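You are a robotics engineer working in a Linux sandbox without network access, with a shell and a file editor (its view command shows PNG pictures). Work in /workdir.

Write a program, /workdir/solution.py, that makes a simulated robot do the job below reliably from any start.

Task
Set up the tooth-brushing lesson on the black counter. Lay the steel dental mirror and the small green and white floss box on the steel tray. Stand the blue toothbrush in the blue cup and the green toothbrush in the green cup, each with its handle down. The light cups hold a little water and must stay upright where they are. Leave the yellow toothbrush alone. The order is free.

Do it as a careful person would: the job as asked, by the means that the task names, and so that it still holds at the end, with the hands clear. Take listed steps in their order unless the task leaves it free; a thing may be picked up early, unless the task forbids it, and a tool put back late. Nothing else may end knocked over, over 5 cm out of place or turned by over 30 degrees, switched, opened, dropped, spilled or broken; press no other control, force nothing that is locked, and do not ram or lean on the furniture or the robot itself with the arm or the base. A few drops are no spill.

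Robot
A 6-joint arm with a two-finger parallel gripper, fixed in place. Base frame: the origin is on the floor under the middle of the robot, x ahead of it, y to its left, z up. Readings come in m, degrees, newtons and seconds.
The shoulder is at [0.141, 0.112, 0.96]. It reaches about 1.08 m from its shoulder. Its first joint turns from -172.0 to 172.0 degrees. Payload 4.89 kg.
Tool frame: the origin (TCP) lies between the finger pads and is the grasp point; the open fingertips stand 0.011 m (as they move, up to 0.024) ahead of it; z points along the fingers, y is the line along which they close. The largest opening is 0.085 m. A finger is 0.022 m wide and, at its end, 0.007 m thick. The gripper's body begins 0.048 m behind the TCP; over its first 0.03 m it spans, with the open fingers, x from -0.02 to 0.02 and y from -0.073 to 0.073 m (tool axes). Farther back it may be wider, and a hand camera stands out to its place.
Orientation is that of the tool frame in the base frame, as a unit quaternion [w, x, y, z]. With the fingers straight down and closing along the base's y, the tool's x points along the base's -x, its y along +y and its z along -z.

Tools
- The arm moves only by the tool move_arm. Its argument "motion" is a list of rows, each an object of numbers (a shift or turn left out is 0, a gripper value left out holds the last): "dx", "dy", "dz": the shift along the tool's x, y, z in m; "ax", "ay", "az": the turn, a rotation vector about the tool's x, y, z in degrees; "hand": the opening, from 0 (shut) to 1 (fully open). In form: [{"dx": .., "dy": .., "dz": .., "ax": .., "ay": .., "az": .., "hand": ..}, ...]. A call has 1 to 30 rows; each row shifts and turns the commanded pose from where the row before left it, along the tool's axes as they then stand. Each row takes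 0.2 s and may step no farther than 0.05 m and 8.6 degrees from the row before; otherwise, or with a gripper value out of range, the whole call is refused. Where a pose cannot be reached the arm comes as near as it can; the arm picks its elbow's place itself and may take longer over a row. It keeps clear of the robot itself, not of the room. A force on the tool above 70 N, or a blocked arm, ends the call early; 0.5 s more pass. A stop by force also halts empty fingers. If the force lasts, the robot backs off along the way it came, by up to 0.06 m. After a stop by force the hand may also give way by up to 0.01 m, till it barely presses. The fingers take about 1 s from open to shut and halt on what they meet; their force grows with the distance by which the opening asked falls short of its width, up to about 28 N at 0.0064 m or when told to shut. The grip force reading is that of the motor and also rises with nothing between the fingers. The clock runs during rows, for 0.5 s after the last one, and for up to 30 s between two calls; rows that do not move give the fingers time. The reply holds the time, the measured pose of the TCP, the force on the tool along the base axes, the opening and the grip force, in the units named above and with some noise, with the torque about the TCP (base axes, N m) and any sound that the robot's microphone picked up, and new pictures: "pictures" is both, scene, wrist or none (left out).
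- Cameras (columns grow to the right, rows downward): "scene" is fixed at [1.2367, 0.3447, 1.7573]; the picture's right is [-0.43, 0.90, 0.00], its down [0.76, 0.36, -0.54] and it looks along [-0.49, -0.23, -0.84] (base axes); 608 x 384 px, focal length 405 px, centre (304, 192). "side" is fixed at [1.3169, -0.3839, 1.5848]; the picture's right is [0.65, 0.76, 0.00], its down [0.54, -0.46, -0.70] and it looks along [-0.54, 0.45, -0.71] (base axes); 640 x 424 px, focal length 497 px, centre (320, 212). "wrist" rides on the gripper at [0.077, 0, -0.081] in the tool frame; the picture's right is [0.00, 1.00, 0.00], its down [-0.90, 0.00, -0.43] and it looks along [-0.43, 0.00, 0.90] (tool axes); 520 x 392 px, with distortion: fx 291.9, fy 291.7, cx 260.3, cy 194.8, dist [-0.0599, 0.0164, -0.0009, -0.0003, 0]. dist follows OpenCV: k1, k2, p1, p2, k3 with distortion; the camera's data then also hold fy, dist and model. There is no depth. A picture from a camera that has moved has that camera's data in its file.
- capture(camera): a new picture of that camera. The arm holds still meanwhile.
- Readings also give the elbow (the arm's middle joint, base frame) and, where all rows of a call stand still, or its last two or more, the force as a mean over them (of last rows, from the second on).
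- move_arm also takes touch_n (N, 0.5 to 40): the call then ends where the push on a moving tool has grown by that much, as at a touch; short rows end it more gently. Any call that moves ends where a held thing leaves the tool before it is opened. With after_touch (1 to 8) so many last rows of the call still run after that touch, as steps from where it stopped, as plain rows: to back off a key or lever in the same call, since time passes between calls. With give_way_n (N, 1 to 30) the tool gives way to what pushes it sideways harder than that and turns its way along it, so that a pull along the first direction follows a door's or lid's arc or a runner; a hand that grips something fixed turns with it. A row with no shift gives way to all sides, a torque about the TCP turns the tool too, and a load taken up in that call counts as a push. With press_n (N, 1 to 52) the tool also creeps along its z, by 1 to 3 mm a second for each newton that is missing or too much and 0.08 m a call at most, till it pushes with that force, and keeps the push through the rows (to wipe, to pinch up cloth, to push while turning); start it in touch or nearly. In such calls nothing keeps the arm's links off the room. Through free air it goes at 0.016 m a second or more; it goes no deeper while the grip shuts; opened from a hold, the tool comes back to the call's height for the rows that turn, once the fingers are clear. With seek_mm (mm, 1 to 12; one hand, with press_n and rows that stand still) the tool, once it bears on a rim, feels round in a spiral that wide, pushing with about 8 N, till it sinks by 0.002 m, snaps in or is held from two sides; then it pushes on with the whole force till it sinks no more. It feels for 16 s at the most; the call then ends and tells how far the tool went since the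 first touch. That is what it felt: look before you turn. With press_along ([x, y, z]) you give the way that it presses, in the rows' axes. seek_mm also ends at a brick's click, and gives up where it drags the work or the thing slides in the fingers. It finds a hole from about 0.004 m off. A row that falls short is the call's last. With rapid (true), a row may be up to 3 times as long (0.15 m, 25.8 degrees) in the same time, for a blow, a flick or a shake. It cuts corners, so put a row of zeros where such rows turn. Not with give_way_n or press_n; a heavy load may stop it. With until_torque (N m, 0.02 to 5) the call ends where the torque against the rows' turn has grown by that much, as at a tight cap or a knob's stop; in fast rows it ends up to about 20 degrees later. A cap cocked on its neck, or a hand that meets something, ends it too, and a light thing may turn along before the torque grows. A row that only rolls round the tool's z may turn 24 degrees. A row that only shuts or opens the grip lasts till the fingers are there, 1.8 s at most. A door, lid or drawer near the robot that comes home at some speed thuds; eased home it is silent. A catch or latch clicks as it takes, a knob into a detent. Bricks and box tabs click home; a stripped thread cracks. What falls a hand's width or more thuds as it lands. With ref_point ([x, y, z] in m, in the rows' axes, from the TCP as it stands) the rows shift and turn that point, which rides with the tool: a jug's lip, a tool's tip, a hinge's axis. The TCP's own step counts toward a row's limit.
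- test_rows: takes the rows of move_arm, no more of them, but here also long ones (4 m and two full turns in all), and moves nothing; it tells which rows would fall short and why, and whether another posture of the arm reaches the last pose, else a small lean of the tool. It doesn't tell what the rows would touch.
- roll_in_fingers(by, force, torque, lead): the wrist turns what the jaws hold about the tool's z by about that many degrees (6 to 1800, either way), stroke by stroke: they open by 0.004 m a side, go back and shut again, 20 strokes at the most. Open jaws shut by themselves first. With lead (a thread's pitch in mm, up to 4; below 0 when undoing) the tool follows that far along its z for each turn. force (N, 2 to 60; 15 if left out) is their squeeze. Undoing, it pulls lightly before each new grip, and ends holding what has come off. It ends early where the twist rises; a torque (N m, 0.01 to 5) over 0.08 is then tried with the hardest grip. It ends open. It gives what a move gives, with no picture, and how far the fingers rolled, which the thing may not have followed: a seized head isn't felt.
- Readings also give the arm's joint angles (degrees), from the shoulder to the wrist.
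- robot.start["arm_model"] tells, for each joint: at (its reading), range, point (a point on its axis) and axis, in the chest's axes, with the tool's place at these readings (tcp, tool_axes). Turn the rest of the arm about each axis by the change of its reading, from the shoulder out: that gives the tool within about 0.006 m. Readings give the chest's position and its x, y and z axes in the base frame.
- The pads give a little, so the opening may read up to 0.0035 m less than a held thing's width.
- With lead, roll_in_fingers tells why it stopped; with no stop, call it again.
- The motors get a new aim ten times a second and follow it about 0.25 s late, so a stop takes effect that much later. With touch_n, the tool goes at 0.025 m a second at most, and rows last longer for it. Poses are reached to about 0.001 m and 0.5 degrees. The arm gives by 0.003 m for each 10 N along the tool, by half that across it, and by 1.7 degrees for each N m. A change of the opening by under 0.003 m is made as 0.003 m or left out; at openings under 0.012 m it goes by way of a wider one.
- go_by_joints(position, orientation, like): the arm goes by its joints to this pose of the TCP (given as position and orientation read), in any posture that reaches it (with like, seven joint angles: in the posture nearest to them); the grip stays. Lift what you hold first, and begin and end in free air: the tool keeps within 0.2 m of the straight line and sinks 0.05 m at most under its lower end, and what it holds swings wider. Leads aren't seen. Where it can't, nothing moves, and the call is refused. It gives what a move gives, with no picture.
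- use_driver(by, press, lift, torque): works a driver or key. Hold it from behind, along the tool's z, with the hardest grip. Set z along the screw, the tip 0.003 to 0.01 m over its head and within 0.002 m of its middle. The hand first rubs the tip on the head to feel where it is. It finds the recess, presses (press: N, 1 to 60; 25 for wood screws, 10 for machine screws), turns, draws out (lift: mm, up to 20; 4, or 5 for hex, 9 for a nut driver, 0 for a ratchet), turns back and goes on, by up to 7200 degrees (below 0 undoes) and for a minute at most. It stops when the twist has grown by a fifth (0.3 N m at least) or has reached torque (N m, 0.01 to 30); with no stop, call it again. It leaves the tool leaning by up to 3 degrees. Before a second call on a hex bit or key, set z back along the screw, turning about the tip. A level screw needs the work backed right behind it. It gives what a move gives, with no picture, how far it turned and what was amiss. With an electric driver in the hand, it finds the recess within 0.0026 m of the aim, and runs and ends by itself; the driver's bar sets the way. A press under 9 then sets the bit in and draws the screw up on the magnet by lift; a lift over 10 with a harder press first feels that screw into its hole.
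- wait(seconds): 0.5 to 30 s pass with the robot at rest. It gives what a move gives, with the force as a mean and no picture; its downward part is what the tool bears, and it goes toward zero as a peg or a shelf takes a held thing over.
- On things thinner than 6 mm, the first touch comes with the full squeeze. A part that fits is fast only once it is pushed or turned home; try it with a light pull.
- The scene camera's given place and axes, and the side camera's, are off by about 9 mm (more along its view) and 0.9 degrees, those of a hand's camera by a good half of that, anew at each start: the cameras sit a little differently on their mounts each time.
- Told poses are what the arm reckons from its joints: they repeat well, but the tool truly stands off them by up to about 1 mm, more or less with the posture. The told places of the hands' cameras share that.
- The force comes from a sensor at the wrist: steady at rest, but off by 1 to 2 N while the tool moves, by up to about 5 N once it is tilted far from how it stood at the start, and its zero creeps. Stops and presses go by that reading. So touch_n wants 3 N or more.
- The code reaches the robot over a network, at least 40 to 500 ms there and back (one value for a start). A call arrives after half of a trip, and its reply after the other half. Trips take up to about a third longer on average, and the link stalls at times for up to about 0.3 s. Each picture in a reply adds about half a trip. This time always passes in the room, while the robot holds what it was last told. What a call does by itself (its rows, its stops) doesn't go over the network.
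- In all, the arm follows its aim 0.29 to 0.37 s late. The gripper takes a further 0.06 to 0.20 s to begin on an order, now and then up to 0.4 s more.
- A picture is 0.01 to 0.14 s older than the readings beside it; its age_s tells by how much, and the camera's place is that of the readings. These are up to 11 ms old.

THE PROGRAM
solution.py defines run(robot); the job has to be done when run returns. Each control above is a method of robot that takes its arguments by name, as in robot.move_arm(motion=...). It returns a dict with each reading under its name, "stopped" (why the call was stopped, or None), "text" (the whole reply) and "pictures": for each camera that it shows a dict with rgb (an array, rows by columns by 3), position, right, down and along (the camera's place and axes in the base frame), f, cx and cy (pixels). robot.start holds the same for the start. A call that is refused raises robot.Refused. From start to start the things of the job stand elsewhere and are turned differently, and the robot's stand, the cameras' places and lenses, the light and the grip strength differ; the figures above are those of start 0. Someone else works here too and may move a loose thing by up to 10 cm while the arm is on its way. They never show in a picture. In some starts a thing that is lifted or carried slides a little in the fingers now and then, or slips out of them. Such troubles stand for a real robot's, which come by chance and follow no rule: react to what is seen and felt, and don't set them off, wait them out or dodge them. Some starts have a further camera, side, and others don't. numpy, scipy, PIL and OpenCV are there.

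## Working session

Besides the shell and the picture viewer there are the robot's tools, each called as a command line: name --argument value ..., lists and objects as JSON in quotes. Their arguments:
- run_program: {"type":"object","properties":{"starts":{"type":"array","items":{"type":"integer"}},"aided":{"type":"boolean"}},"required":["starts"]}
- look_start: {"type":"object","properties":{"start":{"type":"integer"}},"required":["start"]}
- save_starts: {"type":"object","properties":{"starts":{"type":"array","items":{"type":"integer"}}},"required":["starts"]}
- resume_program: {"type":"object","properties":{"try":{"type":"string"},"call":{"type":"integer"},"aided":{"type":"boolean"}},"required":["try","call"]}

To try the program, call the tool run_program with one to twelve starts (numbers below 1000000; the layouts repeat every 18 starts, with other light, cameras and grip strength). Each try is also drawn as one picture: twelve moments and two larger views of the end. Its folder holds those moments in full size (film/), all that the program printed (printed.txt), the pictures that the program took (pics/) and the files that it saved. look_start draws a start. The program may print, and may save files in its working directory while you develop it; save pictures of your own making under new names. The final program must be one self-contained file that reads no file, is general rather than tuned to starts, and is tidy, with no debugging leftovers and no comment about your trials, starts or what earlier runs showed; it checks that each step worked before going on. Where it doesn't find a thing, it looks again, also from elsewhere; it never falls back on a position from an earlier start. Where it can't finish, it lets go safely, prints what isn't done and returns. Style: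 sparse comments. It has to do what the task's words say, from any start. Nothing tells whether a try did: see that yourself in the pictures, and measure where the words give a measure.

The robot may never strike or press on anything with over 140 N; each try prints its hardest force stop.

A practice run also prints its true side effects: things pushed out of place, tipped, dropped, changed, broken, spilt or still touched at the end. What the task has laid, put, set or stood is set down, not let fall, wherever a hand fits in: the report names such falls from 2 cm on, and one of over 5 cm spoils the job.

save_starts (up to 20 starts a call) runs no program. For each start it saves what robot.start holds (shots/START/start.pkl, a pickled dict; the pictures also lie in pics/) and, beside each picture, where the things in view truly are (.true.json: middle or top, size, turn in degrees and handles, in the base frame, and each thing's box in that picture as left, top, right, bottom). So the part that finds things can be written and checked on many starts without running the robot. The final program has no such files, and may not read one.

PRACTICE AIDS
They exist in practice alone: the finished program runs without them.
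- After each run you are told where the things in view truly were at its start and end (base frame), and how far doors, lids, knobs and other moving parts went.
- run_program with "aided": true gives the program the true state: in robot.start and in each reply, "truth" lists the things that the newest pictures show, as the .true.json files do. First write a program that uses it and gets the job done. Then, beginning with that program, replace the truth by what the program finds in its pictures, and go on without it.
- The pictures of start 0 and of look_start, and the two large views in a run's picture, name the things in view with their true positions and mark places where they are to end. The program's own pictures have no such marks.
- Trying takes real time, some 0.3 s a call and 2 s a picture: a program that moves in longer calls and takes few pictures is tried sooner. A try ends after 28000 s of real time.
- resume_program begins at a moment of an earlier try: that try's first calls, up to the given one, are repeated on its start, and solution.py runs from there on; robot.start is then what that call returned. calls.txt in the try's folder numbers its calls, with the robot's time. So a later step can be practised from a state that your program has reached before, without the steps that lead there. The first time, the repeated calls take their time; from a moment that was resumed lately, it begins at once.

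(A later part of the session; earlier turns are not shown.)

```bash
cd /workdir; cat dev/p3_shapes.py dev/p4_scene.py
```

```text
# ---------------------------------------------------------------- what the things look like

CUP_HEIGHT, CUP_RIM, CUP_FOOT = 0.08, 0.035, 0.025
FLOOR = 0.004
LID, LID_SIZE = shift(0.092, 0, 0.018) @ turn(y=18 * DEG) @ shift(z=0.095), (0.014, 0.294, 0.194)


def cup_radius(height):
    return CUP_FOOT + (CUP_RIM - CUP_FOOT) * height / CUP_HEIGHT


def edge(start, end, count):
    """Probes on a straight edge: its points, and the way out, which is to the right."""
    at = np.linspace(start, end, count)
    return np.stack([at, np.broadcast_to(unit(np.cross(at[-1] - at[0], UP)), at.shape)])


def flanks(x0, x1, radius, count):
    return np.hstack([edge((x0, -radius, 0), (x1, -radius, 0), count), edge((x1, radius, 0), (x0, radius, 0), count)])


def ends(x0, x1):
    return np.hstack([edge((x1, -0.002, 0), (x1, 0.002, 0), 2), edge((x0, 0.002, 0), (x0, -0.002, 0), 2)])


def ring(x, radius, count):
    out = heading(np.arange(count) * 2 * np.pi / count)
    return np.stack([out * radius + (x, 0, 0), out])


def outline(x0, x1, y0, y1, z, count):
    corners = np.array([(x0, y0, z), (x1, y0, z), (x1, y1, z), (x0, y1, z)])
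    return np.hstack([edge(0.88 * a + 0.12 * b, 0.12 * a + 0.88 * b, count)
                      for a, b in zip(corners, np.roll(corners, -1, 0))])


class Shape:
    """Groups of probes, each of which compares a feature just inside an edge with that just outside it."""

    def __init__(self, groups, size, height, anchor, blob, yaws=72, gap=0.003, contrast=1.0, rod=False):
        self.groups, self.size, self.height = groups, np.array(size), height
        self.anchor, self.blob, self.gap, self.contrast, self.rod = np.array(anchor), blob, gap, contrast, rod
        self.seed = groups[0][0]
        self.yaws = np.arange(yaws) * 2 * np.pi / yaws

    def probes(self, poses, eye, stride):
        if self.rod:
            axis = poses[:, :3, 0]
            across = unit(np.cross(eye - poses[:, :3, 3], axis))
            poses = frame(np.stack([axis, across, np.cross(axis, across)], -1), poses[:, :3, 3])
        for feature, (at, out) in self.groups:
            step = stride if len(at) > 12 else 1
            yield feature, apply(poses, at[::step]), out[::step] @ np.swapaxes(poses[:, :3, :3], 1, 2)

    def match(self, view, mask, poses, gap=None, softness=1.0, stride=1):
        """For each pose: how well each group fits, from 0 to 1, and the share of it that is in view."""
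        fits, shares = [], []
        for feature, at, out in self.probes(poses, view.eye, stride):
            out = out * (gap or self.gap)
            value, seen = view.sample(np.stack([at - out, at + out]), view.features[feature], mask)
            seen = seen.min(0) > 0.99
            step = np.maximum(value[0] - value[1], value[1] - value[0] if feature == GREY else 0)
            good = np.tanh(step / (softness * self.contrast))
            fits.append(((good * seen).sum(1) + 0.02) / (seen.sum(1) + 0.04))
            shares.append(seen.mean(1))
        return np.array(fits).T, np.array(shares).T

    def rate(self, view, mask, poses, **how):
        fits, shares = self.match(view, mask, poses, **how)
        return np.exp(np.log(fits + 0.05).mean(1)) - 0.05, (shares.mean(1) + shares.min(1)) / 2

    def fit(self, view, mask, pose):
        """Slides and turns the shape onto the picture. Returns its pose, its score and the share in view."""
        lever = max(self.size[0] / 2, 0.03)
        spins = (0, -1, 1) if len(self.yaws) > 1 else (0,)
        moves = grid((0, -1, 1), (0, -1, 1), spins)
        pixel = norm(pose[:3, 3] - view.eye) / view.focal[0]
        for step in (0.004, 0.002, 0.001, 0.0005, 0.00025):
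            deltas = lying(*(moves * step / (1, 1, lever)).T, z=0)
            for _ in range(5):
                poses = pose @ deltas
                fits, shares = self.match(view, mask, poses, min(self.gap, max(1.5 * step, 1.2 * pixel)), 3.0)
                weights = np.minimum(shares[0], 0.5) + 1e-6
                best = np.argmax(fits @ weights / weights.sum() - 0.3 * step * norm(moves))
                pose = poses[best]
                if best == 0:
                    break
        score, share = self.rate(view, mask, pose[None])
        return pose, score[0], share[0]

    def search(self, view, mask, counter):
        """The best match anywhere on the counter."""
        cell = 0.003 if self.blob < 0.035 else 0.007
        across, along = np.meshgrid(np.arange(-0.03, counter.depth, cell), np.arange(-0.95, 0.95, cell))
        cells = counter.point(across, along, self.height + self.anchor[2])
        value, seen = view.sample(cells, view.features[self.seed], mask)
        seen = (seen > 0.99) & ((across > 0.005) | (self.seed not in (PALE, SPECKS)))
        if seen.sum() < 100:
            return None
        value = (value - np.median(value[seen])) * seen
        blobs = cv2.GaussianBlur(value, (0, 0), self.blob / cell) - cv2.GaussianBlur(value, (0, 0), 2.5 * self.blob / cell)
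        order = np.argsort(-blobs.ravel())[:250]
        seeds = cells.reshape(-1, 3)[order[blobs.ravel()[order] > 0.06]]
        if not len(seeds):
            return None
        poses = (frame(origin=seeds)[:, None] @ turn(z=self.yaws) @ shift(*-self.anchor)).reshape(-1, 4, 4)
        score, share = self.rate(view, mask, poses, stride=3)
        score = score * np.minimum(share / 0.7, 1)
        found = []
        for _ in range(4):
            best = poses[np.argmax(score)]
            found.append(self.fit(view, mask, best))
            score[(norm(poses[:, :3, 3] - best[:3, 3]) < 0.012) & (poses[:, :3, 0] @ best[:3, 0] > 0.9)] = 0
        return max(found, key=lambda f: f[1] * min(f[2] / 0.7, 1))


class Cup(Shape):
    def __init__(self, colour):
        super().__init__([(colour, None)], (2 * CUP_RIM, 2 * CUP_RIM, CUP_HEIGHT), 0, (0, 0, 0.04), 0.02,
                         yaws=1, contrast=0.4)

    def probes(self, poses, eye, stride):
        """The outline: the foot's near arc, two sides, and the rim's far arc or, seen from below, its near arc."""
        base = poses[:, None, :3, 3]
        x, y, height = np.moveaxis(eye - base, -1, 0)
        spread = np.arccos(np.minimum(cup_radius(height) / np.hypot(x, y), 1))
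        arcs = np.arange(-172.5, 180, 15) * DEG
        on_rim = np.abs(arcs) >= spread
        arcs = np.where(on_rim & (height < CUP_HEIGHT), np.pi - arcs, arcs)
        out = heading(np.arctan2(y, x) + np.hstack([arcs, spread * np.repeat((1, -1), 4)]))
        level = CUP_HEIGHT * np.hstack([on_rim, np.where(spread > 0, np.tile((0.2, 0.4, 0.6, 0.8), 2), 1)])[..., None]
        at = base + out * cup_radius(level) + level * UP
        upright = (np.arange(32) >= 24)[:, None] & (spread[..., None] > 0)
        across = unit(np.cross(np.where(upright, out / 8 + UP, np.cross(UP, out)), at - eye))
        yield self.seed, at, across * np.sign(dot(across, at - base - CUP_HEIGHT / 2 * UP))[..., None]


def brush(colour):
    handle = np.hstack([flanks(-0.083, 0.025, 0.0058, 8), ends(-0.09, 0.03), ends(-0.09, 0.03)])
    head = np.hstack([flanks(0.036, 0.055, 0.003, 3), flanks(0.066, 0.085, 0.007, 3)])
    return Shape([(colour, handle), (PALE, head)], (0.18, 0.013, 0.015), 0.0045, (-0.03, 0, 0), 0.004, rod=True)


def held_handle(colour):
    parts = (flanks(-0.085, 0.026, 0.006, 30), edge((0.029, -0.004, 0.002), (0.029, 0.004, 0.002), 5),
             edge((-0.089, 0.003, 0.002), (-0.089, -0.003, 0.002), 5))
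    return Shape([(colour, part) for part in parts], (0.18, 0.013, 0.015), 0.0045, (0, 0, 0), 0.004, contrast=0.7)


def keyboard():
    keys = np.array([(0.069 - 0.018 * row, 0.11 - 0.007 * row - 0.018 * i, 0.016)
                     for row, count in enumerate((12, 12, 10, 10)) for i in range(count)])
    out = heading((np.arange(len(keys)) % 4 * 90 + 45) * DEG)
    rim = np.vstack([keys[:12:2], keys[34::2], keys[[0, 12, 24, 34]], keys[[11, 23, 33, 43]]])
    away = 3.3 * heading(np.repeat((0, 180, 90, -90), (6, 5, 4, 4)) * DEG)
    return [(SPECKS, np.stack([keys + 0.0055 * out, out])), (SPECKS, np.stack([rim + 0.00275 * away, away / 2]))]


SHAPES = {
    "green cup": Cup(GREEN),
    "blue cup": Cup(BLUE),
    "laptop": Shape(keyboard(), (0.19, 0.29, 0.018), 0, (0.042, 0.005, 0.016), 0.03, gap=0.0055),
    "tray": Shape([(PALE, outline(-0.125, 0.125, -0.075, 0.075, 0.018, 8) * [[[1]], [[0.7]]]),
                   (PALE, outline(-0.118, 0.118, -0.068, 0.068, 0.012, 5) * [[[1]], [[4]]])],
                  (0.25, 0.15, 0.018), 0, (0, 0, 0), 0.04, gap=0.003),
    "green brush": brush(GREEN),
    "blue brush": brush(BLUE),
    "yellow brush": brush(YELLOW),
    "floss box": Shape([(GREEN, outline(-0.024, 0.024, 0, 0.0225, 0.009, 4)),
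                        (GREY, outline(-0.024, 0.024, -0.0225, 0, 0.009, 4))],
                       (0.048, 0.045, 0.018), 0.009, (0, 0.011, 0.009), 0.008, yaws=36),
    "mirror": Shape([(BLUE, ring(-0.066, 0.0042, 12)[:, [11, 0, 1]]), (BLUE, ring(-0.066, 0.0042, 12)[:, 3:10]),
                     (GREY, flanks(-0.055, 0.028, 0.0035, 8)),
                     (GREY, np.hstack([flanks(0, 0.028, 0.0035, 4), ring(0.069, 0.011, 10)]))],
                    (0.16, 0.022, 0.009), 0.004, (-0.066, 0, 0), 0.003,
                    yaws=120, rod=True),
}


# ---------------------------------------------------------------- where the things are

def box_corners(pose, size):
    return apply(pose, grid(*[(-s / 2, s / 2) for s in size]))


def cup_hull(pose, margin):
    out = heading(np.arange(16) * np.pi / 8)
    return apply(pose, np.vstack([out * (CUP_FOOT + margin), out * (CUP_RIM + margin) + CUP_HEIGHT * UP]))


def box_distance(points, pose, size):
    over = np.abs((points - pose[:3, 3]) @ pose[:3, :3]) - np.asarray(size) / 2
    return norm(np.maximum(over, 0)) + np.minimum(over.max(-1), 0)


def solid(name, pose):
    """The box round a thing."""
    size, height = SHAPES[name].size, SHAPES[name].height
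    return pose @ shift(z=size[2] / 2 - height), size


def thing_balls(name):
    """Balls (x, y, z, radius) that cover a thing."""
    if name == "floss box":
        return grid((-0.016, 0, 0.016), (-0.015, 0, 0.015), (0,), (0.009,))
    if name == "mirror":
        return np.vstack([grid(np.linspace(-0.077, 0.05, 12), (0,), (0,), (0.004,)), (0.069, 0, 0.007, 0.011)])
    return grid(np.linspace(-0.085, 0.084, 14), (0,), (0,), (0.006,))


def in_cup(azimuth, lean, spin=0.0, foot=-0.018, height=FLOOR + 0.003):
    """A brush's pose in its cup's frame, with the end of its handle `foot` from the cup's axis."""
    return turn(z=azimuth) @ shift(foot, 0, height) @ turn(y=lean - np.pi / 2) @ turn(x=spin) @ shift(x=0.09)


def brush_in_fingers(view, name, held):
    """The pose in the tool of a held brush, from the ends and the apparent width of its handle."""
    colour = SHAPES[name].seed
    shape, plain, middle = held_handle(colour), view.features[colour], int(view.centre[0])
    view.features[colour] = plain / np.maximum(plain[:, middle - 20:middle + 20].max(1, keepdims=True), 0.5)
    best = held
    for step, reach in ((0.003, (13, 1, 1, 4, 7)), (0.0015, (2,) * 5), (0.0007, (2,) * 5), (0.0007, (2,) * 5)):
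        x, y, yaw, z, pitch = grid(*[np.arange(-r, r + 1) * step for r in reach]).T
        tries = shift(x, y / 3, z) @ turn(y=pitch / 0.06, z=yaw / 0.3) @ best
        fits, shares = shape.match(view, np.ones_like(plain), view.tool @ tries, max(0.7 * step, 0.001),
                                   stride=4 if step > 0.002 else 1)
        score = (0.4 + (fits - 0.4) * np.minimum(2 * shares, 1)) @ (0.6, 0.2, 0.2)
        best = tries[np.argmax(score - 3 * moved_by(tries @ inv(held), np.eye(4), 0.06))]
    view.features[colour] = plain
    return best


class Scene:
    """What is known of the things on the counter. A thing at its goal is kept relative to that goal."""
    FOUND = 0.62

    def __init__(self, counter, mount):
        self.counter, self.mount = counter, mount
        self.poses = {}
        self.missed = set()
        self.placed = {}
        self.fallen = {}
        self.cord = np.zeros((0, 3))

    def everything(self):
        return {**self.poses, **{name: self.poses[GOALS[name]] @ pose for name, pose in self.placed.items()}}

    def put(self, name, pose, at_goal=False):
        self.missed.discard(name)
        self.placed.pop(name, None)
        self.poses.pop(name, None)
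        if at_goal:
            self.placed[name] = inv(self.poses[GOALS[name]]) @ pose
        else:
            self.poses[name] = pose

    def over_tray(self, pose):
        return "tray" in self.poses and (np.abs((inv(self.poses["tray"]) @ pose)[:2, 3]) < (0.125, 0.075)).all()

    def flat(self, name, pose):
        """How the thing would lie at this place."""
        return lying(*pose[:2, 3], yaw_of(pose), TOP + SHAPES[name].height + FLOOR * self.over_tray(pose))

    def mask(self, view, name=""):
        """The part of the picture where this thing is neither hidden nor to be taken for another."""
        mask = view.open.copy()
        for other, pose in self.everything().items():
            if other == name or "cup" in name or other in self.missed:
                continue
            if other == "laptop":
                view.hide(mask, box_corners(pose @ LID, LID_SIZE))
            elif "cup" in other:
                view.hide(mask, cup_hull(pose, 0.003))
            elif name == "mirror" and other != "tray":
                centre, size = solid(other, pose)
                view.hide(mask, box_corners(centre, size + 0.003))
        return mask

    def search(self, views, name):
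        found = [SHAPES[name].search(view, self.mask(view, name), self.counter) for view in views]
        score, share = (0.72, 0.78) if "cup" in name else (self.FOUND, 0.5)
        found = [(*f, view) for f, view in zip(found, views) if f and f[1] > score and f[2] > share]
        if not found:
            return None
        pose, _, _, view = max(found, key=lambda f: f[1] * f[2])
        if name in GOALS and self.over_tray(pose):
            pose = self.track(view, name, self.flat(name, pose), 0.003)[0]
        return pose

    def track(self, view, name, pose, reach):
        shape, mask = SHAPES[name], self.mask(view, name)
        offsets = np.arange(-reach, reach + 1e-4, 0.003)
        poses = pose @ shift(*grid(offsets, offsets).T)
        score, share = shape.rate(view, mask, poses, stride=2)
        return shape.fit(view, mask, poses[np.argmax(score * share)])

    def survey(self, views, names):
        """Finds these things anew, and with them the error in the hand camera's mount."""
        for name in names:
            pose = self.search(views, name)
            if pose is None:
                self.missed.add(name)
            else:
                self.put(name, pose)
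        for reach in (0.018, 0.003):
            self._calibrate(views, reach)
        self.counter.refine(views)
        self._trace_cord(views)
        for name in names:
            if "cup" in name:
                self._find_fallen(views, name)

    def update(self, view, name, anywhere=False):
        """Follows a thing in a new picture; returns whether the picture shows it."""
        last = self.poses.get(name)
        if name not in self.missed:
            if SHAPES[name].rate(view, self.mask(view, name), last[None])[1][0] < 0.3:
                return False
            pose, score, share = self.track(view, name, last, 0.003)
            if score > (0.5 if name in GOALS else self.FOUND):
                if share > 0.6:
                    self.put(name, pose)
                return True
            if share > 0.6:
                self.missed.add(name)
        pose = self.search([view], name)
        if pose is None or not (anywhere or last is not None and moved_by(last, pose, 0) < 0.13):
            return False
        self.put(name, pose)
        return True

    def at_goal(self, view, name):
        """The thing's pose if the picture shows it standing in its cup or lying free on the tray."""
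        if "brush" in name:
            azimuth, lean = (grid(np.arange(0, 360, 3), (18, 22, 26, 30, 34)) * DEG).T
            poses = self.poses[GOALS[name]] @ in_cup(azimuth, lean, foot=0.027 - 0.076 * np.tan(lean))
            score, share = SHAPES[name].rate(view, view.open, poses)
            best = np.argmax(score * share)
            return poses[best] if score[best] > 0.5 and share[best] > 0.6 else None
        pose, score, share = self.track(view, name, self.everything()[name], 0.009)
        if score < 0.55 or share < 0.6:
            pose = self.search([view], name)
        if pose is None or not self.over_tray(pose):
            return None
        balls = thing_balls(name)
        return pose if (self.distance(apply(pose, balls[:, :3]), (name,)) - balls[:, 3]).min() > -0.003 else None

    def _calibrate(self, views, reach):
        names, sights = [name for name in self.poses if name not in self.missed], []
        for view, (i, name) in product(views, enumerate(names)):
            pose, score, share = self.track(view, name, self.poses[name], reach)
            if score > self.FOUND and share > 0.85:
                shape = SHAPES[name]
                marks = shape.anchor + grid((-1, 1), (0,), (0,)) * (len(shape.yaws) > 1) * shape.size[0] / 3
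                sights.append((view, i, marks, view.pixels(apply(pose, marks)), 0.4 if name == "tray" else 1))

        def moved(x):
            return [self.poses[name] @ lying(*change, z=0) for name, change in zip(names, x[6:].reshape(-1, 3))]

        def errors(x):
            self.mount[:] = x[:6]
            for view in views:
                view.recalibrate()
            poses = moved(x)
            misses = [weight * (view.pixels(apply(poses[i], marks)) - seen).ravel()
                      for view, i, marks, seen, weight in sights]
            return np.concatenate(misses + [x[:3] / 0.01, x[3:6] / (1.2 * DEG), x[6:] / 0.1])

        x = least_squares(errors, np.append(self.mount, np.zeros(3 * len(names))), loss="soft_l1", f_scale=0.7,
                          x_scale=0.01, max_nfev=25).x
        errors(x)
        self.poses.update(zip(names, moved(x)))

    def _agreed(self, views, feature, level, height):
        """A grid of points at this height over the counter, and those at which most views show the feature."""
        cells = self.counter.point(*np.meshgrid(np.arange(0.004, self.counter.depth - 0.02, 0.003),
                                                np.arange(-0.8, 0.8, 0.003)), height)
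        shown, seen = 0, 0
        for view in views:
            value, clear = view.sample(cells, view.features[feature], self.mask(view))
            shown, seen = shown + clear * (value > level), seen + clear
        return cells, (shown > 0.5 * seen) & (shown > 1.5)

    def _trace_cord(self, views):
        """Thin white things that no known thing explains."""
        cells, cord = self._agreed(views, SPECKS, 2.2, 0.004)
        for name, pose in self.everything().items():
            cord &= box_distance(cells, *solid(name, pose)) > 0.004
        self.cord = cells[cord]

    def _find_fallen(self, views, cup):
        """A broad patch in the colour of a cup that is not seen upright is that cup on its side."""
        self.fallen.pop(cup, None)
        if cup in self.missed:
            cells, patch = self._agreed(views, SHAPES[cup].seed, 0.8, CUP_RIM)
            core = cv2.erode(patch.astype(np.uint8), np.ones((11, 11), np.uint8)) > 0
            if core.any():
                self.fallen[cup] = np.median(cells[core], 0)

    def distance(self, points, skip=()):
        """From each point to the nearest obstacle but the counter's top. Tall ones count as a little larger."""
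        here, depth = self.counter.pose, self.counter.depth
        tall = [box_distance(points, here @ shift(depth + 0.49, 0, 0), (1, 4, 0.28)),
                box_distance(points, here @ shift(-0.58, 0, 0), (1, 4, 0.16))]
        tall += [norm(points - middle) - 0.053 for middle in self.fallen.values()]
        low = [np.full(points.shape[:-1], 1.0)]
        for name, pose in self.everything().items():
            if name in skip:
                continue
            if "cup" in name:
                p = points - pose[:3, 3]
                over = vec(norm(p[..., :2]) - cup_radius(np.clip(p[..., 2], 0, CUP_HEIGHT)), p[..., 2] - CUP_HEIGHT)
                tall.append(norm(np.maximum(over, 0)) + np.minimum(over.max(-1), 0))
            elif name == "laptop":
                tall += [box_distance(points, *solid(name, pose)), box_distance(points, pose @ LID, LID_SIZE)]
            elif name == "tray":
                p = (points - pose[:3, 3]) @ pose[:3, :3]
                beyond = (np.abs(p[..., :2]) - (0.119, 0.069)).max(-1)
                low.append(np.hypot(np.maximum(np.abs(beyond) - 0.006, 0), np.maximum(p[..., 2] - 0.018, 0)))
            else:
                (tall if "brush" in name and name in self.placed else low).append(box_distance(points, *solid(name, pose)))
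        if len(self.cord):
            near = points[..., 2] < TOP + 0.06
            low[0][near] = np.minimum(cKDTree(self.cord).query(points[near], distance_upper_bound=0.06)[0] - 0.002, 1)
            plug = self.counter.local(self.cord)
            plug = np.median(plug[plug[:, 0] > plug[:, 0].max() - 0.03, 1])
            tall.append(box_distance(points, here @ shift(depth, plug, 0), (0.1, 0.07, 0.17)))
        return np.minimum(np.min(tall, 0) - 0.003, np.min(low, 0))
```

```bash
cd /workdir; cat dev/p5_plan.py
```

```text
# ---------------------------------------------------------------- planning

CAMERA = np.array([(0.077, 0, -0.081)])


def hand_balls(opening):
    """Balls (x, y, z, radius) that cover the hand; the first twelve are the fingertips."""
    tip, gap = tip_reach(opening), opening / 2
    ends = [(x, gap + 0.004, tip - 0.004, 0.004) for x in (-0.008, -0.003, 0.003, 0.008)]
    ends += [(x, gap + 0.006, tip - 0.013, 0.0065) for x in (-0.005, 0.005)]
    side = [(x, gap + 0.007, tip - 0.025, 0.008) for x in (-0.005, 0.005)]
    side += [(0, gap + 0.014, tip - 0.044, 0.016), (0, 0.022, -0.058, 0.022), (0, 0.035, -0.08, 0.022)]
    side += np.linspace((0, gap + 0.025, tip - 0.043, 0.01), (0, 0.062, -0.074, 0.012), 4).tolist()
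    rest = [(0, 0, z, 0.042) for z in (-0.11, -0.14, -0.17, -0.2)]
    rest += [(-0.044, 0, -0.092, 0.019), (-0.044, 0, -0.112, 0.019), (0.083, 0, -0.095, 0.023), (0.055, 0, -0.117, 0.01)]
    mirrored = np.array((1, -1, 1, 1))
    return np.vstack([ends, ends * mirrored, side, side * mirrored, rest])


def width_of(name, grip=np.eye(4)):
    if name == "floss box":
        return 0.048 if abs(grip[0, 1]) > 0.7 else 0.045
    return 0.008 if name == "mirror" else 0.012


def release_opening(name):
    return width_of(name) + 0.016


def tilt_of(tools):
    return np.arccos(np.clip(-tools[..., 2, 2], -1, 1))


class Planner:
    """Rates candidate poses of the tool by reach and by room. A load is a name and a pose in the tool."""

    def __init__(self, kin, scene):
        self.kin, self.scene = kin, scene
        self.failed_grasps = []

    def clearance(self, q, opening, load=None, skip=(), landing=False):
        """The least gap between the robot, with its load, and anything else."""
        tools, joints = self.kin.chain(q)
        balls = hand_balls(opening)
        touching = np.arange(len(balls)) < 12
        if load:
            extra, skip = thing_balls(load[0]), (*skip, load[0])
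            balls = np.vstack([balls, np.column_stack([apply(load[1], extra[:, :3]), extra[:, 3]])])
            touching = np.append(touching, np.ones(len(extra), bool))
        blend = np.array([(1, 0, 0, 0), (0.6, 0.4, 0, 0), (0.4, 0.6, 0, 0), (0.2, 0.8, 0, 0), (0, 1, 0, 0),
                          (0, 0.5, 0.5, 0), (0, 0, 1, 0), (0, 0, 0, 1)])
        points = np.concatenate([apply(tools, balls[:, :3]), blend @ joints], -2)
        radii = np.append(balls[:, 3], (0.075, 0.05, 0.05, 0.05, 0.065, 0.05, 0.063, 0.063))
        to_top = points[..., 2] - TOP + np.append(touching & landing, np.zeros(len(blend)))
        return (np.minimum(self.scene.distance(points, skip), to_top) - radii).min(-1)

    def cost(self, tools, opening, **how):
        q = self.kin.joints(tools)
        room = self.kin.room(q)
        cost = np.full(len(tools), np.inf)
        fine = np.flatnonzero(room > 0)
        if len(fine):
            gap = self.clearance(q[fine], opening, **how)
            cost[fine] = np.where(gap > 0, 4 * np.exp(-np.abs(gap) / 0.006) + np.exp(-room[fine] / (6 * DEG)), np.inf)
        return cost

    def _worst(self, base, legs):
        """Adds to the base cost that of the worst leg; a leg is poses, an opening and further options."""
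        worst = np.where(np.isfinite(base), 0.0, np.inf)
        for tools, opening, how in legs:
            left = np.flatnonzero(np.isfinite(worst))
            if len(left):
                worst[left] = np.maximum(worst[left], self.cost(tools[left], opening, **how))
        return base + worst

    def grasps(self, name, opening, anywhere=False):
        """Grasps as poses of the tool in the thing's frame, with their costs, the best first."""
        if name == "floss box":
            spots, best, turns = (0,), 0, (0, 90, 180, 270)
        elif name == "mirror":
            spots, best, turns = np.arange(-0.05, 0.021, 0.01), 0, (0, 180)
        elif anywhere:
            spots, best, turns = np.arange(-0.078, 0.021, 0.014), 0, (0, 180)
        else:
            spots, best, turns = (0.013, 0.02), 0.02, (0, 180)
        x, yaw, pitch, roll = grid(spots, turns, np.arange(-32, 33, 8), (-14, -7, 0, 7, 14)).T
        grips = shift(x) @ turn(z=yaw * DEG) @ turn(y=pitch * DEG) @ turn(x=roll * DEG) @ FINGERS_DOWN
        gap = 0.002 + tip_reach(0.045) - tip_reach(opening) if name == "floss box" else 0.0012
        corner = 0.011 * np.abs(grips[:, 2, 0]) + (opening / 2 + 0.007) * np.abs(grips[:, 2, 1])
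        grips = grips @ shift(z=(SHAPES[name].height - gap - corner) / -grips[:, 2, 2] - tip_reach(opening))
        cost = np.abs(x - best) * 25 + (pitch / 24) ** 2 + (roll / 6) ** 2
        if "brush" in name and not anywhere:
            cost += 3 * (yaw == 0)  # with the camera on the handle's side, the cup stays in view
        tools, how = self.scene.poses[name] @ grips, dict(skip=(name,), landing=True)
        cost += sum(2 * np.exp(-moved_by(failed, tools) / 0.025) for failed in self.failed_grasps)
        cost = self._worst(cost, [(tools @ shift(z=-back), opening, how) for back in (0, 0.03, 0.07)]
                           + [(above(tools, 0.03), width_of(name), how)])
        order = np.argsort(cost)[:np.isfinite(cost).sum()]
        return grips[order], cost[order]

    def pick(self, name):
        """A grasp, its opening, and whether the thing can go straight to its goal with it."""
        openings = width_of(name) + np.array((0.02, 0.013))
        best, least = None, np.inf
        for opening, extra in zip(openings, (0, 2)):
            for grip, cost in list(zip(*self.grasps(name, opening)))[:25]:
                if cost + extra + 0.3 > least:
                    break
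                cost += extra + (self.into_cup if "brush" in name else self.onto_tray)(name, inv(grip))[-1]
                if cost < least:
                    best, least = (grip, opening, True), cost
        for opening in openings:
            if best is None:
                best = next(((grip, opening, False) for grip in self.grasps(name, opening, True)[0]), None)
        if best is None:
            raise Trouble(f"there is no room to grasp the {name}")
        return best

    def into_cup(self, name, held):
        """Poses of the tool with the handle's end over the cup's middle and on its floor, and their cost."""
        cup = GOALS[name]
        base = self.scene.poses[cup]
        azimuth, spin, lean = (grid(np.arange(0, 360, 15), (0, -30, 30, -60, 60), (14, 22)) * DEG).T
        entry = base @ in_cup(azimuth, lean, spin, 0, CUP_HEIGHT + 0.03) @ inv(held)
        tools = base @ in_cup(azimuth, lean, spin, 0.0047 - 0.038 * np.tan(lean), FLOOR) @ inv(held)
        resting = apply(base @ in_cup(azimuth, 33 * DEG), thing_balls(name)[-5:, :3])
        gap = self.scene.distance(resting, (cup, name)).min(-1) - 0.008
        cost = np.where(gap > 0, np.exp(-np.abs(gap) / 0.02), np.inf) + (spin / (60 * DEG)) ** 2
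        cost = cost + (tilt_of(tools) / (60 * DEG)) ** 2 + lean / (10 * DEG)
        legs = [(tools @ shift(z=-back), release_opening(name), dict(skip=(name,))) for back in (0, 0.025, 0.05)]
        legs += [(frame(tools[:, :3, :3], part * entry[:, :3, 3] + (1 - part) * tools[:, :3, 3]), width_of(name),
                  dict(skip=(cup,), load=(name, held))) for part in (0.5, 1)]
        cost = self._worst(cost, legs)
        best = np.argmin(cost)
        return entry[best], tools[best], cost[best]

    def _lay(self, name, held, poses, cost):
        """The best pose of the tool for laying the thing at one of these poses, if need be a little tilted."""
        out = unit((poses[:, :3, 3] - self.kin.base) * (1, 1, 0))
        tilts = np.repeat(np.array((0, 4, 8)) * DEG, len(poses))
        poses, out, cost = np.tile(poses, (3, 1, 1)), np.tile(out, (3, 1)), np.tile(cost, 3)
        poses[:, :3, :3] = turn(*(np.cross(out, UP) * tilts[:, None]).T)[:, :3, :3] @ poses[:, :3, :3]
        sag = np.abs(poses[:, 2, :2]) @ SHAPES[name].size[:2] / 2
        tools = above(poses, sag) @ inv(held)
        how = dict(landing=True, load=(name, held))
        legs = [(above(tools, height), release_opening(name), how) for height in (0, 0.03, 0.07)]
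        cost = self._worst(cost + tilts / (5 * DEG) + sag * 150, legs)
        return tools[np.argmin(cost)], cost.min()

    def onto_tray(self, name, held):
        if name == "mirror":
            x, y, yaw = grid(np.arange(-0.03, 0.031, 0.015), (-0.04, -0.028, 0.028, 0.04), (0, 180)).T
        else:
            x, y, yaw = grid(np.arange(-0.07, 0.071, 0.035), (-0.025, 0.025), np.arange(0, 360, 45)).T
        poses = self.scene.poses["tray"] @ lying(x, y, yaw * DEG, FLOOR + SHAPES[name].height)
        return self._lay(name, held, poses, np.abs(x) * 4 + (yaw % 90 > 0) * 0.3)

    def onto_counter(self, name, held, near):
        """A free place within easy reach."""
        along = np.clip(self.scene.counter.local(near)[1], -0.25, 0.25)
        across, along, yaw = grid((0.12, 0.18, 0.24, 0.3), along + np.arange(-0.3, 0.31, 0.06), np.arange(0, 360, 45)).T
        spots = self.scene.counter.point(across, along, SHAPES[name].height)
        poses = frame(origin=spots) @ turn(z=yaw * DEG)
        gap = self.scene.distance(apply(poses, thing_balls(name)[:, :3]), (name,)).min(-1)
        cost = 2 * norm(spots - near) + 6 * np.exp(-np.maximum(gap, 0) / 0.025)
        cost += 5 * np.maximum(norm(spots[:, :2]) - 0.8, 0) + 100 * np.array([self.scene.over_tray(p) for p in poses])
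        order = np.argsort(cost)[:60]
        return self._lay(name, held, poses[order], cost[order])

    def viewpoint(self, start, target, axes, cost, aims, opening, load=None, name=None, tried=()):
        """A free pose with one of these orientations that has the target at one of these tool points."""
        tools = (frame(axes, target)[:, None] @ frame(origin=-np.array(aims))).reshape(-1, 4, 4)
        q = self.kin.joints(tools)
        cost = np.add.outer(cost, np.arange(len(aims)) * 0.2).ravel() + 0.3 * norm(q - self.kin.joints(start))
        for other in tried:
            cost += 5 * np.exp(-norm(apply(tools, CAMERA) - apply(other, CAMERA))[:, 0] / 0.15)
        if load:
            cost += 20 * np.maximum(0.12 - self.scene.counter.local(tools[:, :3, 3])[:, 0], 0)
        order = np.argsort(cost)
        order = order[self.kin.room(q[order]) > 3 * DEG][:400]
        tools, cost = tools[order], cost[order]
        cost[self.clearance(q[order], opening, load) < 0.025] = np.inf
        if name:
            marks = apply(self.scene.everything()[name], grid((-0.4, 0, 0.4), (0,), (0.5,)) * SHAPES[name].size)
            rays = marks + unit(apply(tools, CAMERA) - marks) * np.arange(0.03, 0.23, 0.015)[:, None, None, None]
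            cost += 6 * (self.scene.distance(rays, (name,)) < 0).any(0).mean(-1)
        if not np.isfinite(cost).any():
            raise Trouble("there is no free place to look from")
        return tools[np.argmin(cost)]

    def _way_out(self, pose, opening, load):
        """Offsets from this pose that lead, step by step, up and to more room."""
        steps = 0.015 * unit(grid((0, -1, 1), (0, -1, 1), (0, 1, 3))[2:])
        offsets = [np.zeros(3)]
        for _ in range(22):
            q = self.kin.joints(frame(origin=offsets[-1] + steps) @ pose)
            gain = self.clearance(q, opening, load) + np.minimum(self.kin.room(q) - 2 * DEG, 0) + 0.5 * steps[:, 2]
            offsets.append(offsets[-1] + steps[np.argmax(gain)])
        return np.array(offsets)

    def _ways(self, start, goal, opening, load):
        """Ways with the tool on a line or on the joints' arc; the least detour at either end comes first."""
        q0, q1 = self.kin.joints(start), self.kin.joints(goal)
        ways_out = [interp1d(range(23), self._way_out(end, opening, load), axis=0) for end in (start, goal)]
        t = np.linspace(0, 1, 81)
        ramps = [np.sin(np.minimum(part / 0.25, 1) * np.pi / 2) for part in (t, 1 - t)]
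        lengths = (0, 2, 4, 7, 11, 16, 22)
        for first, last, arc in sorted(product(lengths, lengths, (0, 20)), key=sum):
            wait = 0.19 * (np.array((first, last)) > 0)
            s = np.clip((t[:, None] - wait[0]) / (1 - wait.sum()), 0, 1)
            s = s * s * (3 - 2 * s)
            tools = self.kin.chain(q0 + (q1 - q0) * s)[0]
            if not arc:
                tools[:, :3, 3] = start[:3, 3] + (goal - start)[:3, 3] * s
            tools[:, :3, 3] += (1 - s) * ways_out[0](first * ramps[0]) + s * ways_out[1](last * ramps[1])
            q = self.kin.joints(tools)
            if self.kin.room(q).min() > min(self.kin.room(q0), 0) - DEG and np.abs(np.diff(q, axis=0)).max() < 20 * DEG:
                yield tools, q

    def route(self, start, goal, opening, load=None):
        """The first way that keeps a safe gap, which may only shrink near its ends; else the roomiest."""
        best, least = None, -np.inf
        for tools, q in self._ways(start, goal, opening, load):
            gap = self.clearance(q, opening, load)
            away = [gap[i] - 0.003 + 0.2 * norm(tools[:, :3, 3] - tools[i, :3, 3]) for i in (0, -1)]
            spare = (gap - np.minimum(np.minimum(*away), 0.025)).min()
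            if spare > least and gap.min() > min(gap[0], gap[-1], 0.008) - 0.004:
                best, least = tools, spare
            if least >= 0:
                break
        if best is None:
            raise Trouble("there is no free way")
        return best[1:]
```

```bash
cd /workdir; cat dev/p6_job.py; cat dev/dbg.py dev/x_drop.py build.sh lg.sh
```

```text
# ---------------------------------------------------------------- the job

class Job:
    def __init__(self, robot):
        self.robot, self.arm = robot, Arm(robot)
        mount = np.zeros(6)
        views = [View(picture, mount, self.arm.pose, self.arm.opening) if camera == "wrist" else View(picture, np.zeros(6))
                 for camera, picture in robot.start["pictures"].items()]
        self.scene = Scene(Counter(views), mount)
        self.plan = Planner(self.arm.kin, self.scene)
        self.load = None
        self.survey_offsets = cycle((0, 0.15, 0.07, -0.07))

    # ---- moving

    def follow(self, poses, pace, **options):
        arrived = self.arm.follow(poses, pace, **options)
        if self.load and not self.arm.holding:
            (name, held), self.load = self.load, None
            self.scene.put(name, self.scene.flat(name, self.arm.pose @ held))
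            self.scene.missed.add(name)
            raise Trouble(f"the {name} slipped out of the fingers")
        return arrived

    def go(self, goal, pace=0.5, **options):
        return self.follow(between(self.arm.aim, goal, np.linspace(0, 1, 9)[1:]), pace, **options)

    def travel(self, goal):
        if not self.follow(self.plan.route(self.arm.aim, goal, self.arm.opening, self.load), 0.8 if self.load else 1):
            self.go(above(self.arm.aim, 0.03))
            raise Trouble("the arm was held up on its way")

    def hover(self, target, yaws, yaw_costs, aims, name=None, tried=()):
        """Points the hand at the target from above, leaning where reach, room or sight ask for it."""
        leans = np.vstack([(0, 0), grid(np.arange(6, 49, 6), (0,)), grid((12, 24, 36), np.arange(45, 360, 45))])
        tilt, side = np.tile(leans * DEG, (len(yaws), 1)).T
        outward = target - self.arm.kin.base
        axis = np.cross(heading(np.arctan2(outward[1], outward[0]) + side), UP)
        axes = turn(*(axis * tilt[:, None]).T) @ turn(z=np.repeat(yaws, len(leans))) @ FINGERS_DOWN
        cost = tilt / (12 * DEG) + np.repeat(yaw_costs, len(leans))
        self.travel(self.plan.viewpoint(self.arm.aim, target, axes[:, :3, :3], cost, aims, self.arm.opening,
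                                        self.load, name, tried))

    # ---- looking

    def snap(self):
        picture = self.robot.capture(camera="wrist")["pictures"]["wrist"]
        view = View(picture, self.scene.mount, self.arm.pose, self.arm.opening)
        if self.load:
            view.hide(view.open, box_corners(*solid(self.load[0], view.tool @ self.load[1])))
        return view

    def sees(self, name, view):
        """Whether the picture shows this thing; the other loose things are followed in it too."""
        for other in SHAPES:
            if other != name and other not in self.scene.placed and not (self.load and other == self.load[0]):
                self.scene.update(view, other)
        return self.scene.update(view, name, anywhere=True)

    def stays(self, name, within):
        """Whether a new picture shows the thing where it was expected."""
        expected = self.scene.poses[name]
        if not self.sees(name, self.snap()):
            self.scene.missed.add(name)
            return False
        return moved_by(expected, self.scene.poses[name]) < within

    def survey(self, names):
        """Looks along the whole counter, there and back, each time from other places."""
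        counter, views, offset = self.scene.counter, [], next(self.survey_offsets)
        if self.arm.opening < 0.08:
            self.arm.set_opening(FULL_OPENING)
        for side, along in product((1, -1), (0.5, 0.2, -0.1, -0.4)):
            yaws = counter.angle + side * np.array((90, 70, 110)) * DEG
            self.hover(counter.point(0.25, side * (along + offset)), yaws, (0, 1.5, 1.5), [(0, 0, 0.4), (0, 0, 0.45)])
            views.append(self.snap())
        self.scene.survey(views, names)

    def views_of(self, name):
        """Pictures of the place where the thing was last seen, each from another side."""
        tried = []
        for distance in (0.22, 0.3, 0.36) if name in self.scene.poses else ():
            yaws = yaw_of(self.arm.aim) + np.arange(8) * 45 * DEG
            aims = grid((0,), (0.09, -0.09) if self.load else (0,), (distance, distance + 0.06))
            self.hover(self.scene.poses[name][:3, 3], yaws, np.zeros(8), aims, name, tried)
            tried.append(self.arm.pose)
            yield self.snap()

    def locate(self, name):
        if any(self.sees(name, view) for view in self.views_of(name)):
            return
        if not self.load:
            self.survey([name])
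            if name not in self.scene.missed:
                return
        raise Trouble(f"the {name} is not to be seen")

    def verify(self, name):
        """Looks whether the thing is at its goal, and notes the answer."""
        scene, goal = self.scene, GOALS[name]
        for view in self.views_of(goal):
            pose = scene.at_goal(view, name) if self.sees(goal, view) else None
            if pose is not None:
                scene.put(name, pose, at_goal=True)
                return True
        if name in scene.placed:
            scene.put(name, scene.flat(name, scene.everything()[name]))
        scene.missed.add(name)
        return False

    # ---- taking

    def reach_for(self, name, grip, opening):
        """Brings the open fingers round the thing; returns whether it is seen to lie between them."""
        arm = self.arm
        if abs(arm.opening - opening) > 0.002:
            arm.set_opening(opening)
        self.travel(self.scene.poses[name] @ grip @ shift(z=-0.07))
        if not self.stays(name, 0.01):
            return False
        tool = self.scene.poses[name] @ grip
        if self.go(tool @ shift(z=-0.028)) and self.go(above(tool, 0.005), 0.2, touch_n=4):
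            if name == "floss box":
                touched = not self.go(tool, 0.05, touch_n=4)
            else:
                touched = not self.go(above(tool, -0.005), 0.05, touch_n=4)
            self.go(above(arm.pose, 0.0012) if touched else tool)
            if self.stays(name, 0.012):
                return True
        self.go(tool @ shift(z=-0.07))
        return False

    def take(self, name):
        """Grasps and lifts the thing; returns whether this grasp can bring it to its goal."""
        arm, scene = self.arm, self.scene
        for _ in range(4):
            if name in scene.missed:
                self.locate(name)
            grip, opening, direct = self.plan.pick(name)
            tool = scene.poses[name] @ grip
            if self.reach_for(name, grip, opening):
                break
            self.plan.failed_grasps.append(tool)
        else:
            raise Trouble(f"the fingers did not get round the {name}")
        width = width_of(name, grip)
        if name == "floss box":
            arm.pinch(width)
        else:
            arm.set_opening(0)
        if not arm.holding or abs(arm.opening - width) > 0.004:
            arm.set_opening(opening)
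            self.go(arm.aim @ shift(z=-0.07))
            scene.missed.add(name)
            self.plan.failed_grasps.append(tool)
            raise Trouble(f"the fingers did not close on the {name}")
        held = inv(grip)
        held[[0, 2], 3] = (inv(arm.pose) @ scene.poses[name])[[0, 2], 3]
        self.load = name, held
        self.go(above(arm.aim, 0.03), 0.3)
        return direct

    # ---- delivering

    def let_go(self, retreat):
        """Opens the fingers and draws back; returns where the load was."""
        (name, held), self.load = self.load, None
        pose = self.arm.pose @ held
        self.arm.set_opening(release_opening(name))
        self.go(retreat, 0.3)
        return pose

    def lower(self, tool):
        """Lowers the load till it touches; it may hang lower than it was grasped."""
        self.go(above(tool, 0.04))
        self.go(above(tool, -0.012), 0.12, touch_n=3.5)
        if self.arm.pose[2, 3] - tool[2, 3] > 0.022:
            self.go(above(tool, 0.07))
            raise Trouble(f"the {self.load[0]} met something on its way down")
        return self.let_go(above(self.arm.aim, 0.07))

    def lay_on_tray(self, name):
        for _ in range(4):
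            if "tray" in self.scene.missed:
                self.locate("tray")
            tool, cost = self.plan.onto_tray(*self.load)
            if not np.isfinite(cost):
                raise Trouble(f"there is no room for the {name} on the tray")
            self.travel(above(tool, 0.07))
            if self.stays("tray", 0.008):
                return self.scene.flat(name, self.lower(tool))
        raise Trouble("the tray does not stay where it was seen")

    def put_aside(self):
        name = self.load[0]
        if "brush" in name:
            self.check_brush(self.snap())
        tool, cost = self.plan.onto_counter(*self.load, self.arm.pose[:3, 3])
        if not np.isfinite(cost):
            raise Trouble(f"there is no room to put down the {name}")
        self.travel(above(tool, 0.07))
        self.scene.put(name, self.scene.flat(name, self.lower(tool)))

    def check_brush(self, view):
        """Returns whether the brush has slid in the fingers."""
        name, held = self.load
        seen = brush_in_fingers(view, name, held)
        slid = moved_by(held @ shift(-0.09), seen @ shift(-0.09), 0) > 0.006
        if slid:
            self.load = name, seen
        return slid

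    def way_into_cup(self):
        entry, bottom, cost = self.plan.into_cup(*self.load)
        if not np.isfinite(cost):
            raise Trouble(f"there is no room to reach into the {GOALS[self.load[0]]}")
        return entry, bottom

    def face_cup(self, cup):
        """Looks at the cup from beside it, with the brush already upright."""
        arm, scene = self.arm, self.scene
        for _ in range(3):
            entry, expected = self.way_into_cup()[0], scene.poses[cup]
            axes = between(entry, turn(z=yaw_of(entry)) @ FINGERS_DOWN, np.linspace(0, 0.8, 5))[:, :3, :3]
            aims = [(x, y, z) for z in (0.2, 0.25, 0.3) for x in (0, -0.04, 0.04) for y in (0.55 * z, -0.55 * z)]
            self.travel(self.plan.viewpoint(arm.aim, expected[:3, 3] + 0.04 * UP, axes, np.linspace(0, 2, 5), aims,
                                            arm.opening, self.load, cup))
            view = self.snap()
            self.check_brush(view)
            if not self.sees(cup, view):
                self.locate(cup)
            if moved_by(expected, scene.poses[cup], 0) < 0.01:
                return
        raise Trouble(f"the {cup} does not stay where it was seen")

    def stand_in_cup(self, name):
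        arm, scene, cup = self.arm, self.scene, GOALS[name]
        for _ in range(3):
            self.face_cup(cup)
            for _ in range(3):
                entry, bottom = self.way_into_cup()
                self.travel(entry)
                if not self.check_brush(self.snap()):
                    break
            self.go(bottom, 0.15, touch_n=3.5)
            seen, score, share = scene.track(self.snap(), cup, scene.poses[cup], 0.015)
            around = share < 0.3 or score > 0.45 and moved_by(seen, scene.poses[cup], 0) < 0.014
            if around and arm.pose[2, 3] - bottom[2, 3] < 0.03:
                pose = self.let_go(arm.aim @ shift(z=-0.05))
                return scene.poses[cup] @ in_cup(yaw_of(inv(scene.poses[cup]) @ pose), 30 * DEG)
            self.go(entry, 0.3)
        raise Trouble(f"the {name} did not go into the {cup}")

    def deliver(self, name):
        scene, goal = self.scene, GOALS[name]
        if goal in scene.fallen:
            raise Trouble(f"the {goal} lies on its side and is left as it is")
        if goal in scene.missed:
            self.locate(goal)
        if name in scene.missed and name in scene.poses:
            if moved_by(scene.poses[name], scene.poses[goal], 0) < 0.25 and self.verify(name):
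                return
        if not self.take(name):
            return self.put_aside()
        scene.put(name, self.stand_in_cup(name) if "brush" in name else self.lay_on_tray(name), at_goal=True)
        if not self.verify(name):
            raise Trouble(f"the {name} is not seen at the {goal}")

    def free_hand(self):
        """Puts down what is still held: at a free place, or else right where it is."""
        for _ in range(2):
            if self.load:
                self.attempt(self.put_aside)
        if self.load:
            name = self.load[0]
            self.go(above(self.arm.aim, TOP - self.arm.aim[2, 3]), 0.2, touch_n=3.5)
            self.scene.put(name, self.scene.flat(name, self.let_go(self.arm.aim @ shift(z=-0.07))))
            self.scene.missed.add(name)

    def attempt(self, step, *arguments):
        try:
            step(*arguments)
        except (Trouble, self.robot.Refused) as trouble:
            print(trouble)

    def work(self):
        scene = self.scene
        self.survey(list(SHAPES))
        if scene.missed:
            self.survey([name for name in SHAPES if name in scene.missed])
        tries = dict.fromkeys(GOALS, 0)
        for _ in range(3):
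            while todo := [name for name in GOALS if name not in scene.placed and tries[name] < 5]:
                name = min(todo, key=lambda name: tries[name] // 3)
                tries[name] += 5 if GOALS[name] in scene.fallen else 1
                self.attempt(self.deliver, name)
                self.attempt(self.free_hand)
            done = list(scene.placed)
            for name in done:
                self.attempt(self.verify, name)
            if len(scene.placed) == len(done):
                break


def run(robot):
    done = {}
    try:
        job = Job(robot)
        done = job.scene.placed
        job.work()
    except (Trouble, robot.Refused) as trouble:
        print(trouble)
    for name, goal in GOALS.items():
        if name not in done:
            print(f"Not done: the {name} is not {'on' if goal == 'tray' else 'in'} the {goal}.")


# ======== development wrapper (not part of the final program)
import pickle, traceback, time
_LOG=[]; _run=run; _state={'tag':'','truth':None,'t':0}
def _say(*a):
    _state.setdefault('lines',[]).append('%5.1f '%_state['t']+' '.join(str(x) for x in a))
def _wrap(cls,name,show=None):
    f=getattr(cls,name)
    def g(self,*a,**k):
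        old=_state['tag']
        if cls is Job: _state['tag']=old+'/'+name+''.join(':'+x for x in a if isinstance(x,str))
        try:
            r=f(self,*a,**k)
            if show: show(self,a,k,r)
            return r
        except Trouble as e:
            if not hasattr(e,'said'): _say('TROUBLE',_state['tag'],e); e.said=1
            raise
        finally: _state['tag']=old
    setattr(cls,name,g)
class _Spy:
    def __init__(s,r): s.r=r; s.start=r.start; s.n=0
    def __getattr__(s,name):
        f=getattr(s.r,name)
        if name=='Refused': return f
        def g(**k):
            r=f(**k); s.n+=1
            if 'time_s' in r: _state['t']=r['time_s']
            if name=='capture':
                j=_state['job']
                _LOG.append(dict(pic=r['pictures'][k['camera']],tool=j.arm.pose,opening=j.arm.opening,truth=r.get('truth'),tag=_state['tag'],t=_state['t'],load=j.load,poses=dict(j.scene.poses),placed=dict(j.scene.placed),missed=set(j.scene.missed),mount=j.scene.mount.copy(),call=s.n))
            elif 'out of reach' in r.get('text','') or 'stops so far' in r.get('text','') and 'limit' in r['text']: _say('  c%d'%s.n,'SHORT',_state['tag'][-30:],[l for l in r['text'].split('\n') if 'reach' in l or 'limit' in l])
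            elif r.get('stopped') or r.get('heard') or (len(k.get('motion',[0,0]))==1 and (r['finger_force']>2 or 'floss' in _state['tag'])):
                _say('  c%d'%s.n,_state['tag'].split('/')[-1],'z',r['position'][2],'open',k['motion'][0].get('hand') and round(k['motion'][0]['hand']*.085,4) or '',r['opening'],r['finger_force'],'Fz',r['ft_force'][2],(r['stopped'] or '').replace('stopped in ','').replace('the force on the tool changed by as much','touch')[:36],r.get('heard') or '')
            return r
        return g
def _pic(): return 'p%d %s'%(len(_LOG)-1,_state['tag'].split('/')[-1])
for _n in ('survey','locate','take','reach_for','lay_on_tray','stand_in_cup','face_cup','deliver','let_go','put_aside','free_hand','right_cup'):
    if hasattr(Job,_n): _wrap(Job,_n)
_wrap(Job,'verify',lambda s,a,k,r:_say(_pic(),r,s.scene.missed or ''))
_wrap(Job,'stays',lambda s,a,k,r:None if r else _say(_pic(),'NOT THERE',s.scene.missed or ''))
_wrap(Job,'check_brush',lambda s,a,k,r:_say(_pic(),'SLID') if r else None)
_wrap(Planner,'pick',lambda s,a,k,r:_say('pick',a[0],'Hh'[int(r[0][0,0]>0)],np.round(np.arcsin(r[0][:2,2])/DEG),round(r[1],3),r[2]))
_init=Job.__init__
def _i(self,robot): _state['job']=self; _init(self,robot)
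Job.__init__=_i
def run(robot):
    try: _run(_Spy(robot))
    except Exception: print(traceback.format_exc()[-900:])
    j=_state['job']
    open('log.txt','w').write('\n'.join(_state.get('lines',[]))+'\n')
    c=j.scene.counter
    pickle.dump(dict(start=robot.start,shots=_LOG,counter=(c.angle,c.front,c.depth),cord=j.scene.cord),open('shots.pkl','wb'))

import random
_follow=Arm.follow; _dropped=set()
def _f(self,poses,pace=1.0,**o):
    j=_state['job']
    if 'rng' not in _state: _state['rng']=random.Random(int(np.asarray(j.robot.start['pictures']['wrist']['rgb']).sum()))
    g=_state['rng']
    if j.load and j.load[0] not in _dropped and len(poses)>20 and g.random()<(0.6 if 'brush' in j.load[0] else 0.9):
        _dropped.add(j.load[0]); k=g.randrange(15,len(poses))
        _follow(self,poses[:k],pace,**o)
        p=self.pose@j.load[1]; _say('DROP',j.load[0],_state['tag'].split('/')[-1],k,p[:3,3].round(3),'tilt',round(np.arcsin(p[2,0])/DEG))
        w=self.opening; self.set_opening(w+0.014); self.robot.wait(seconds=0.6); self.set_opening(max(w-0.004,0) if w>0.03 else 0)
        return False
    return _follow(self,poses,pace,**o)
Arm.follow=_f
cd /workdir; cat dev/p[1-6]_*.py > dev/lib.py
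if [ "$1" = final ]; then cp dev/lib.py solution.py; else cat dev/lib.py dev/dbg.py $1 > solution.py; fi
python3 -c "import solution"
for r in "$@"; do echo "== $r"; cut -c1-130 /workdir/runs/$r/log.txt | tr -s ' '; done
```

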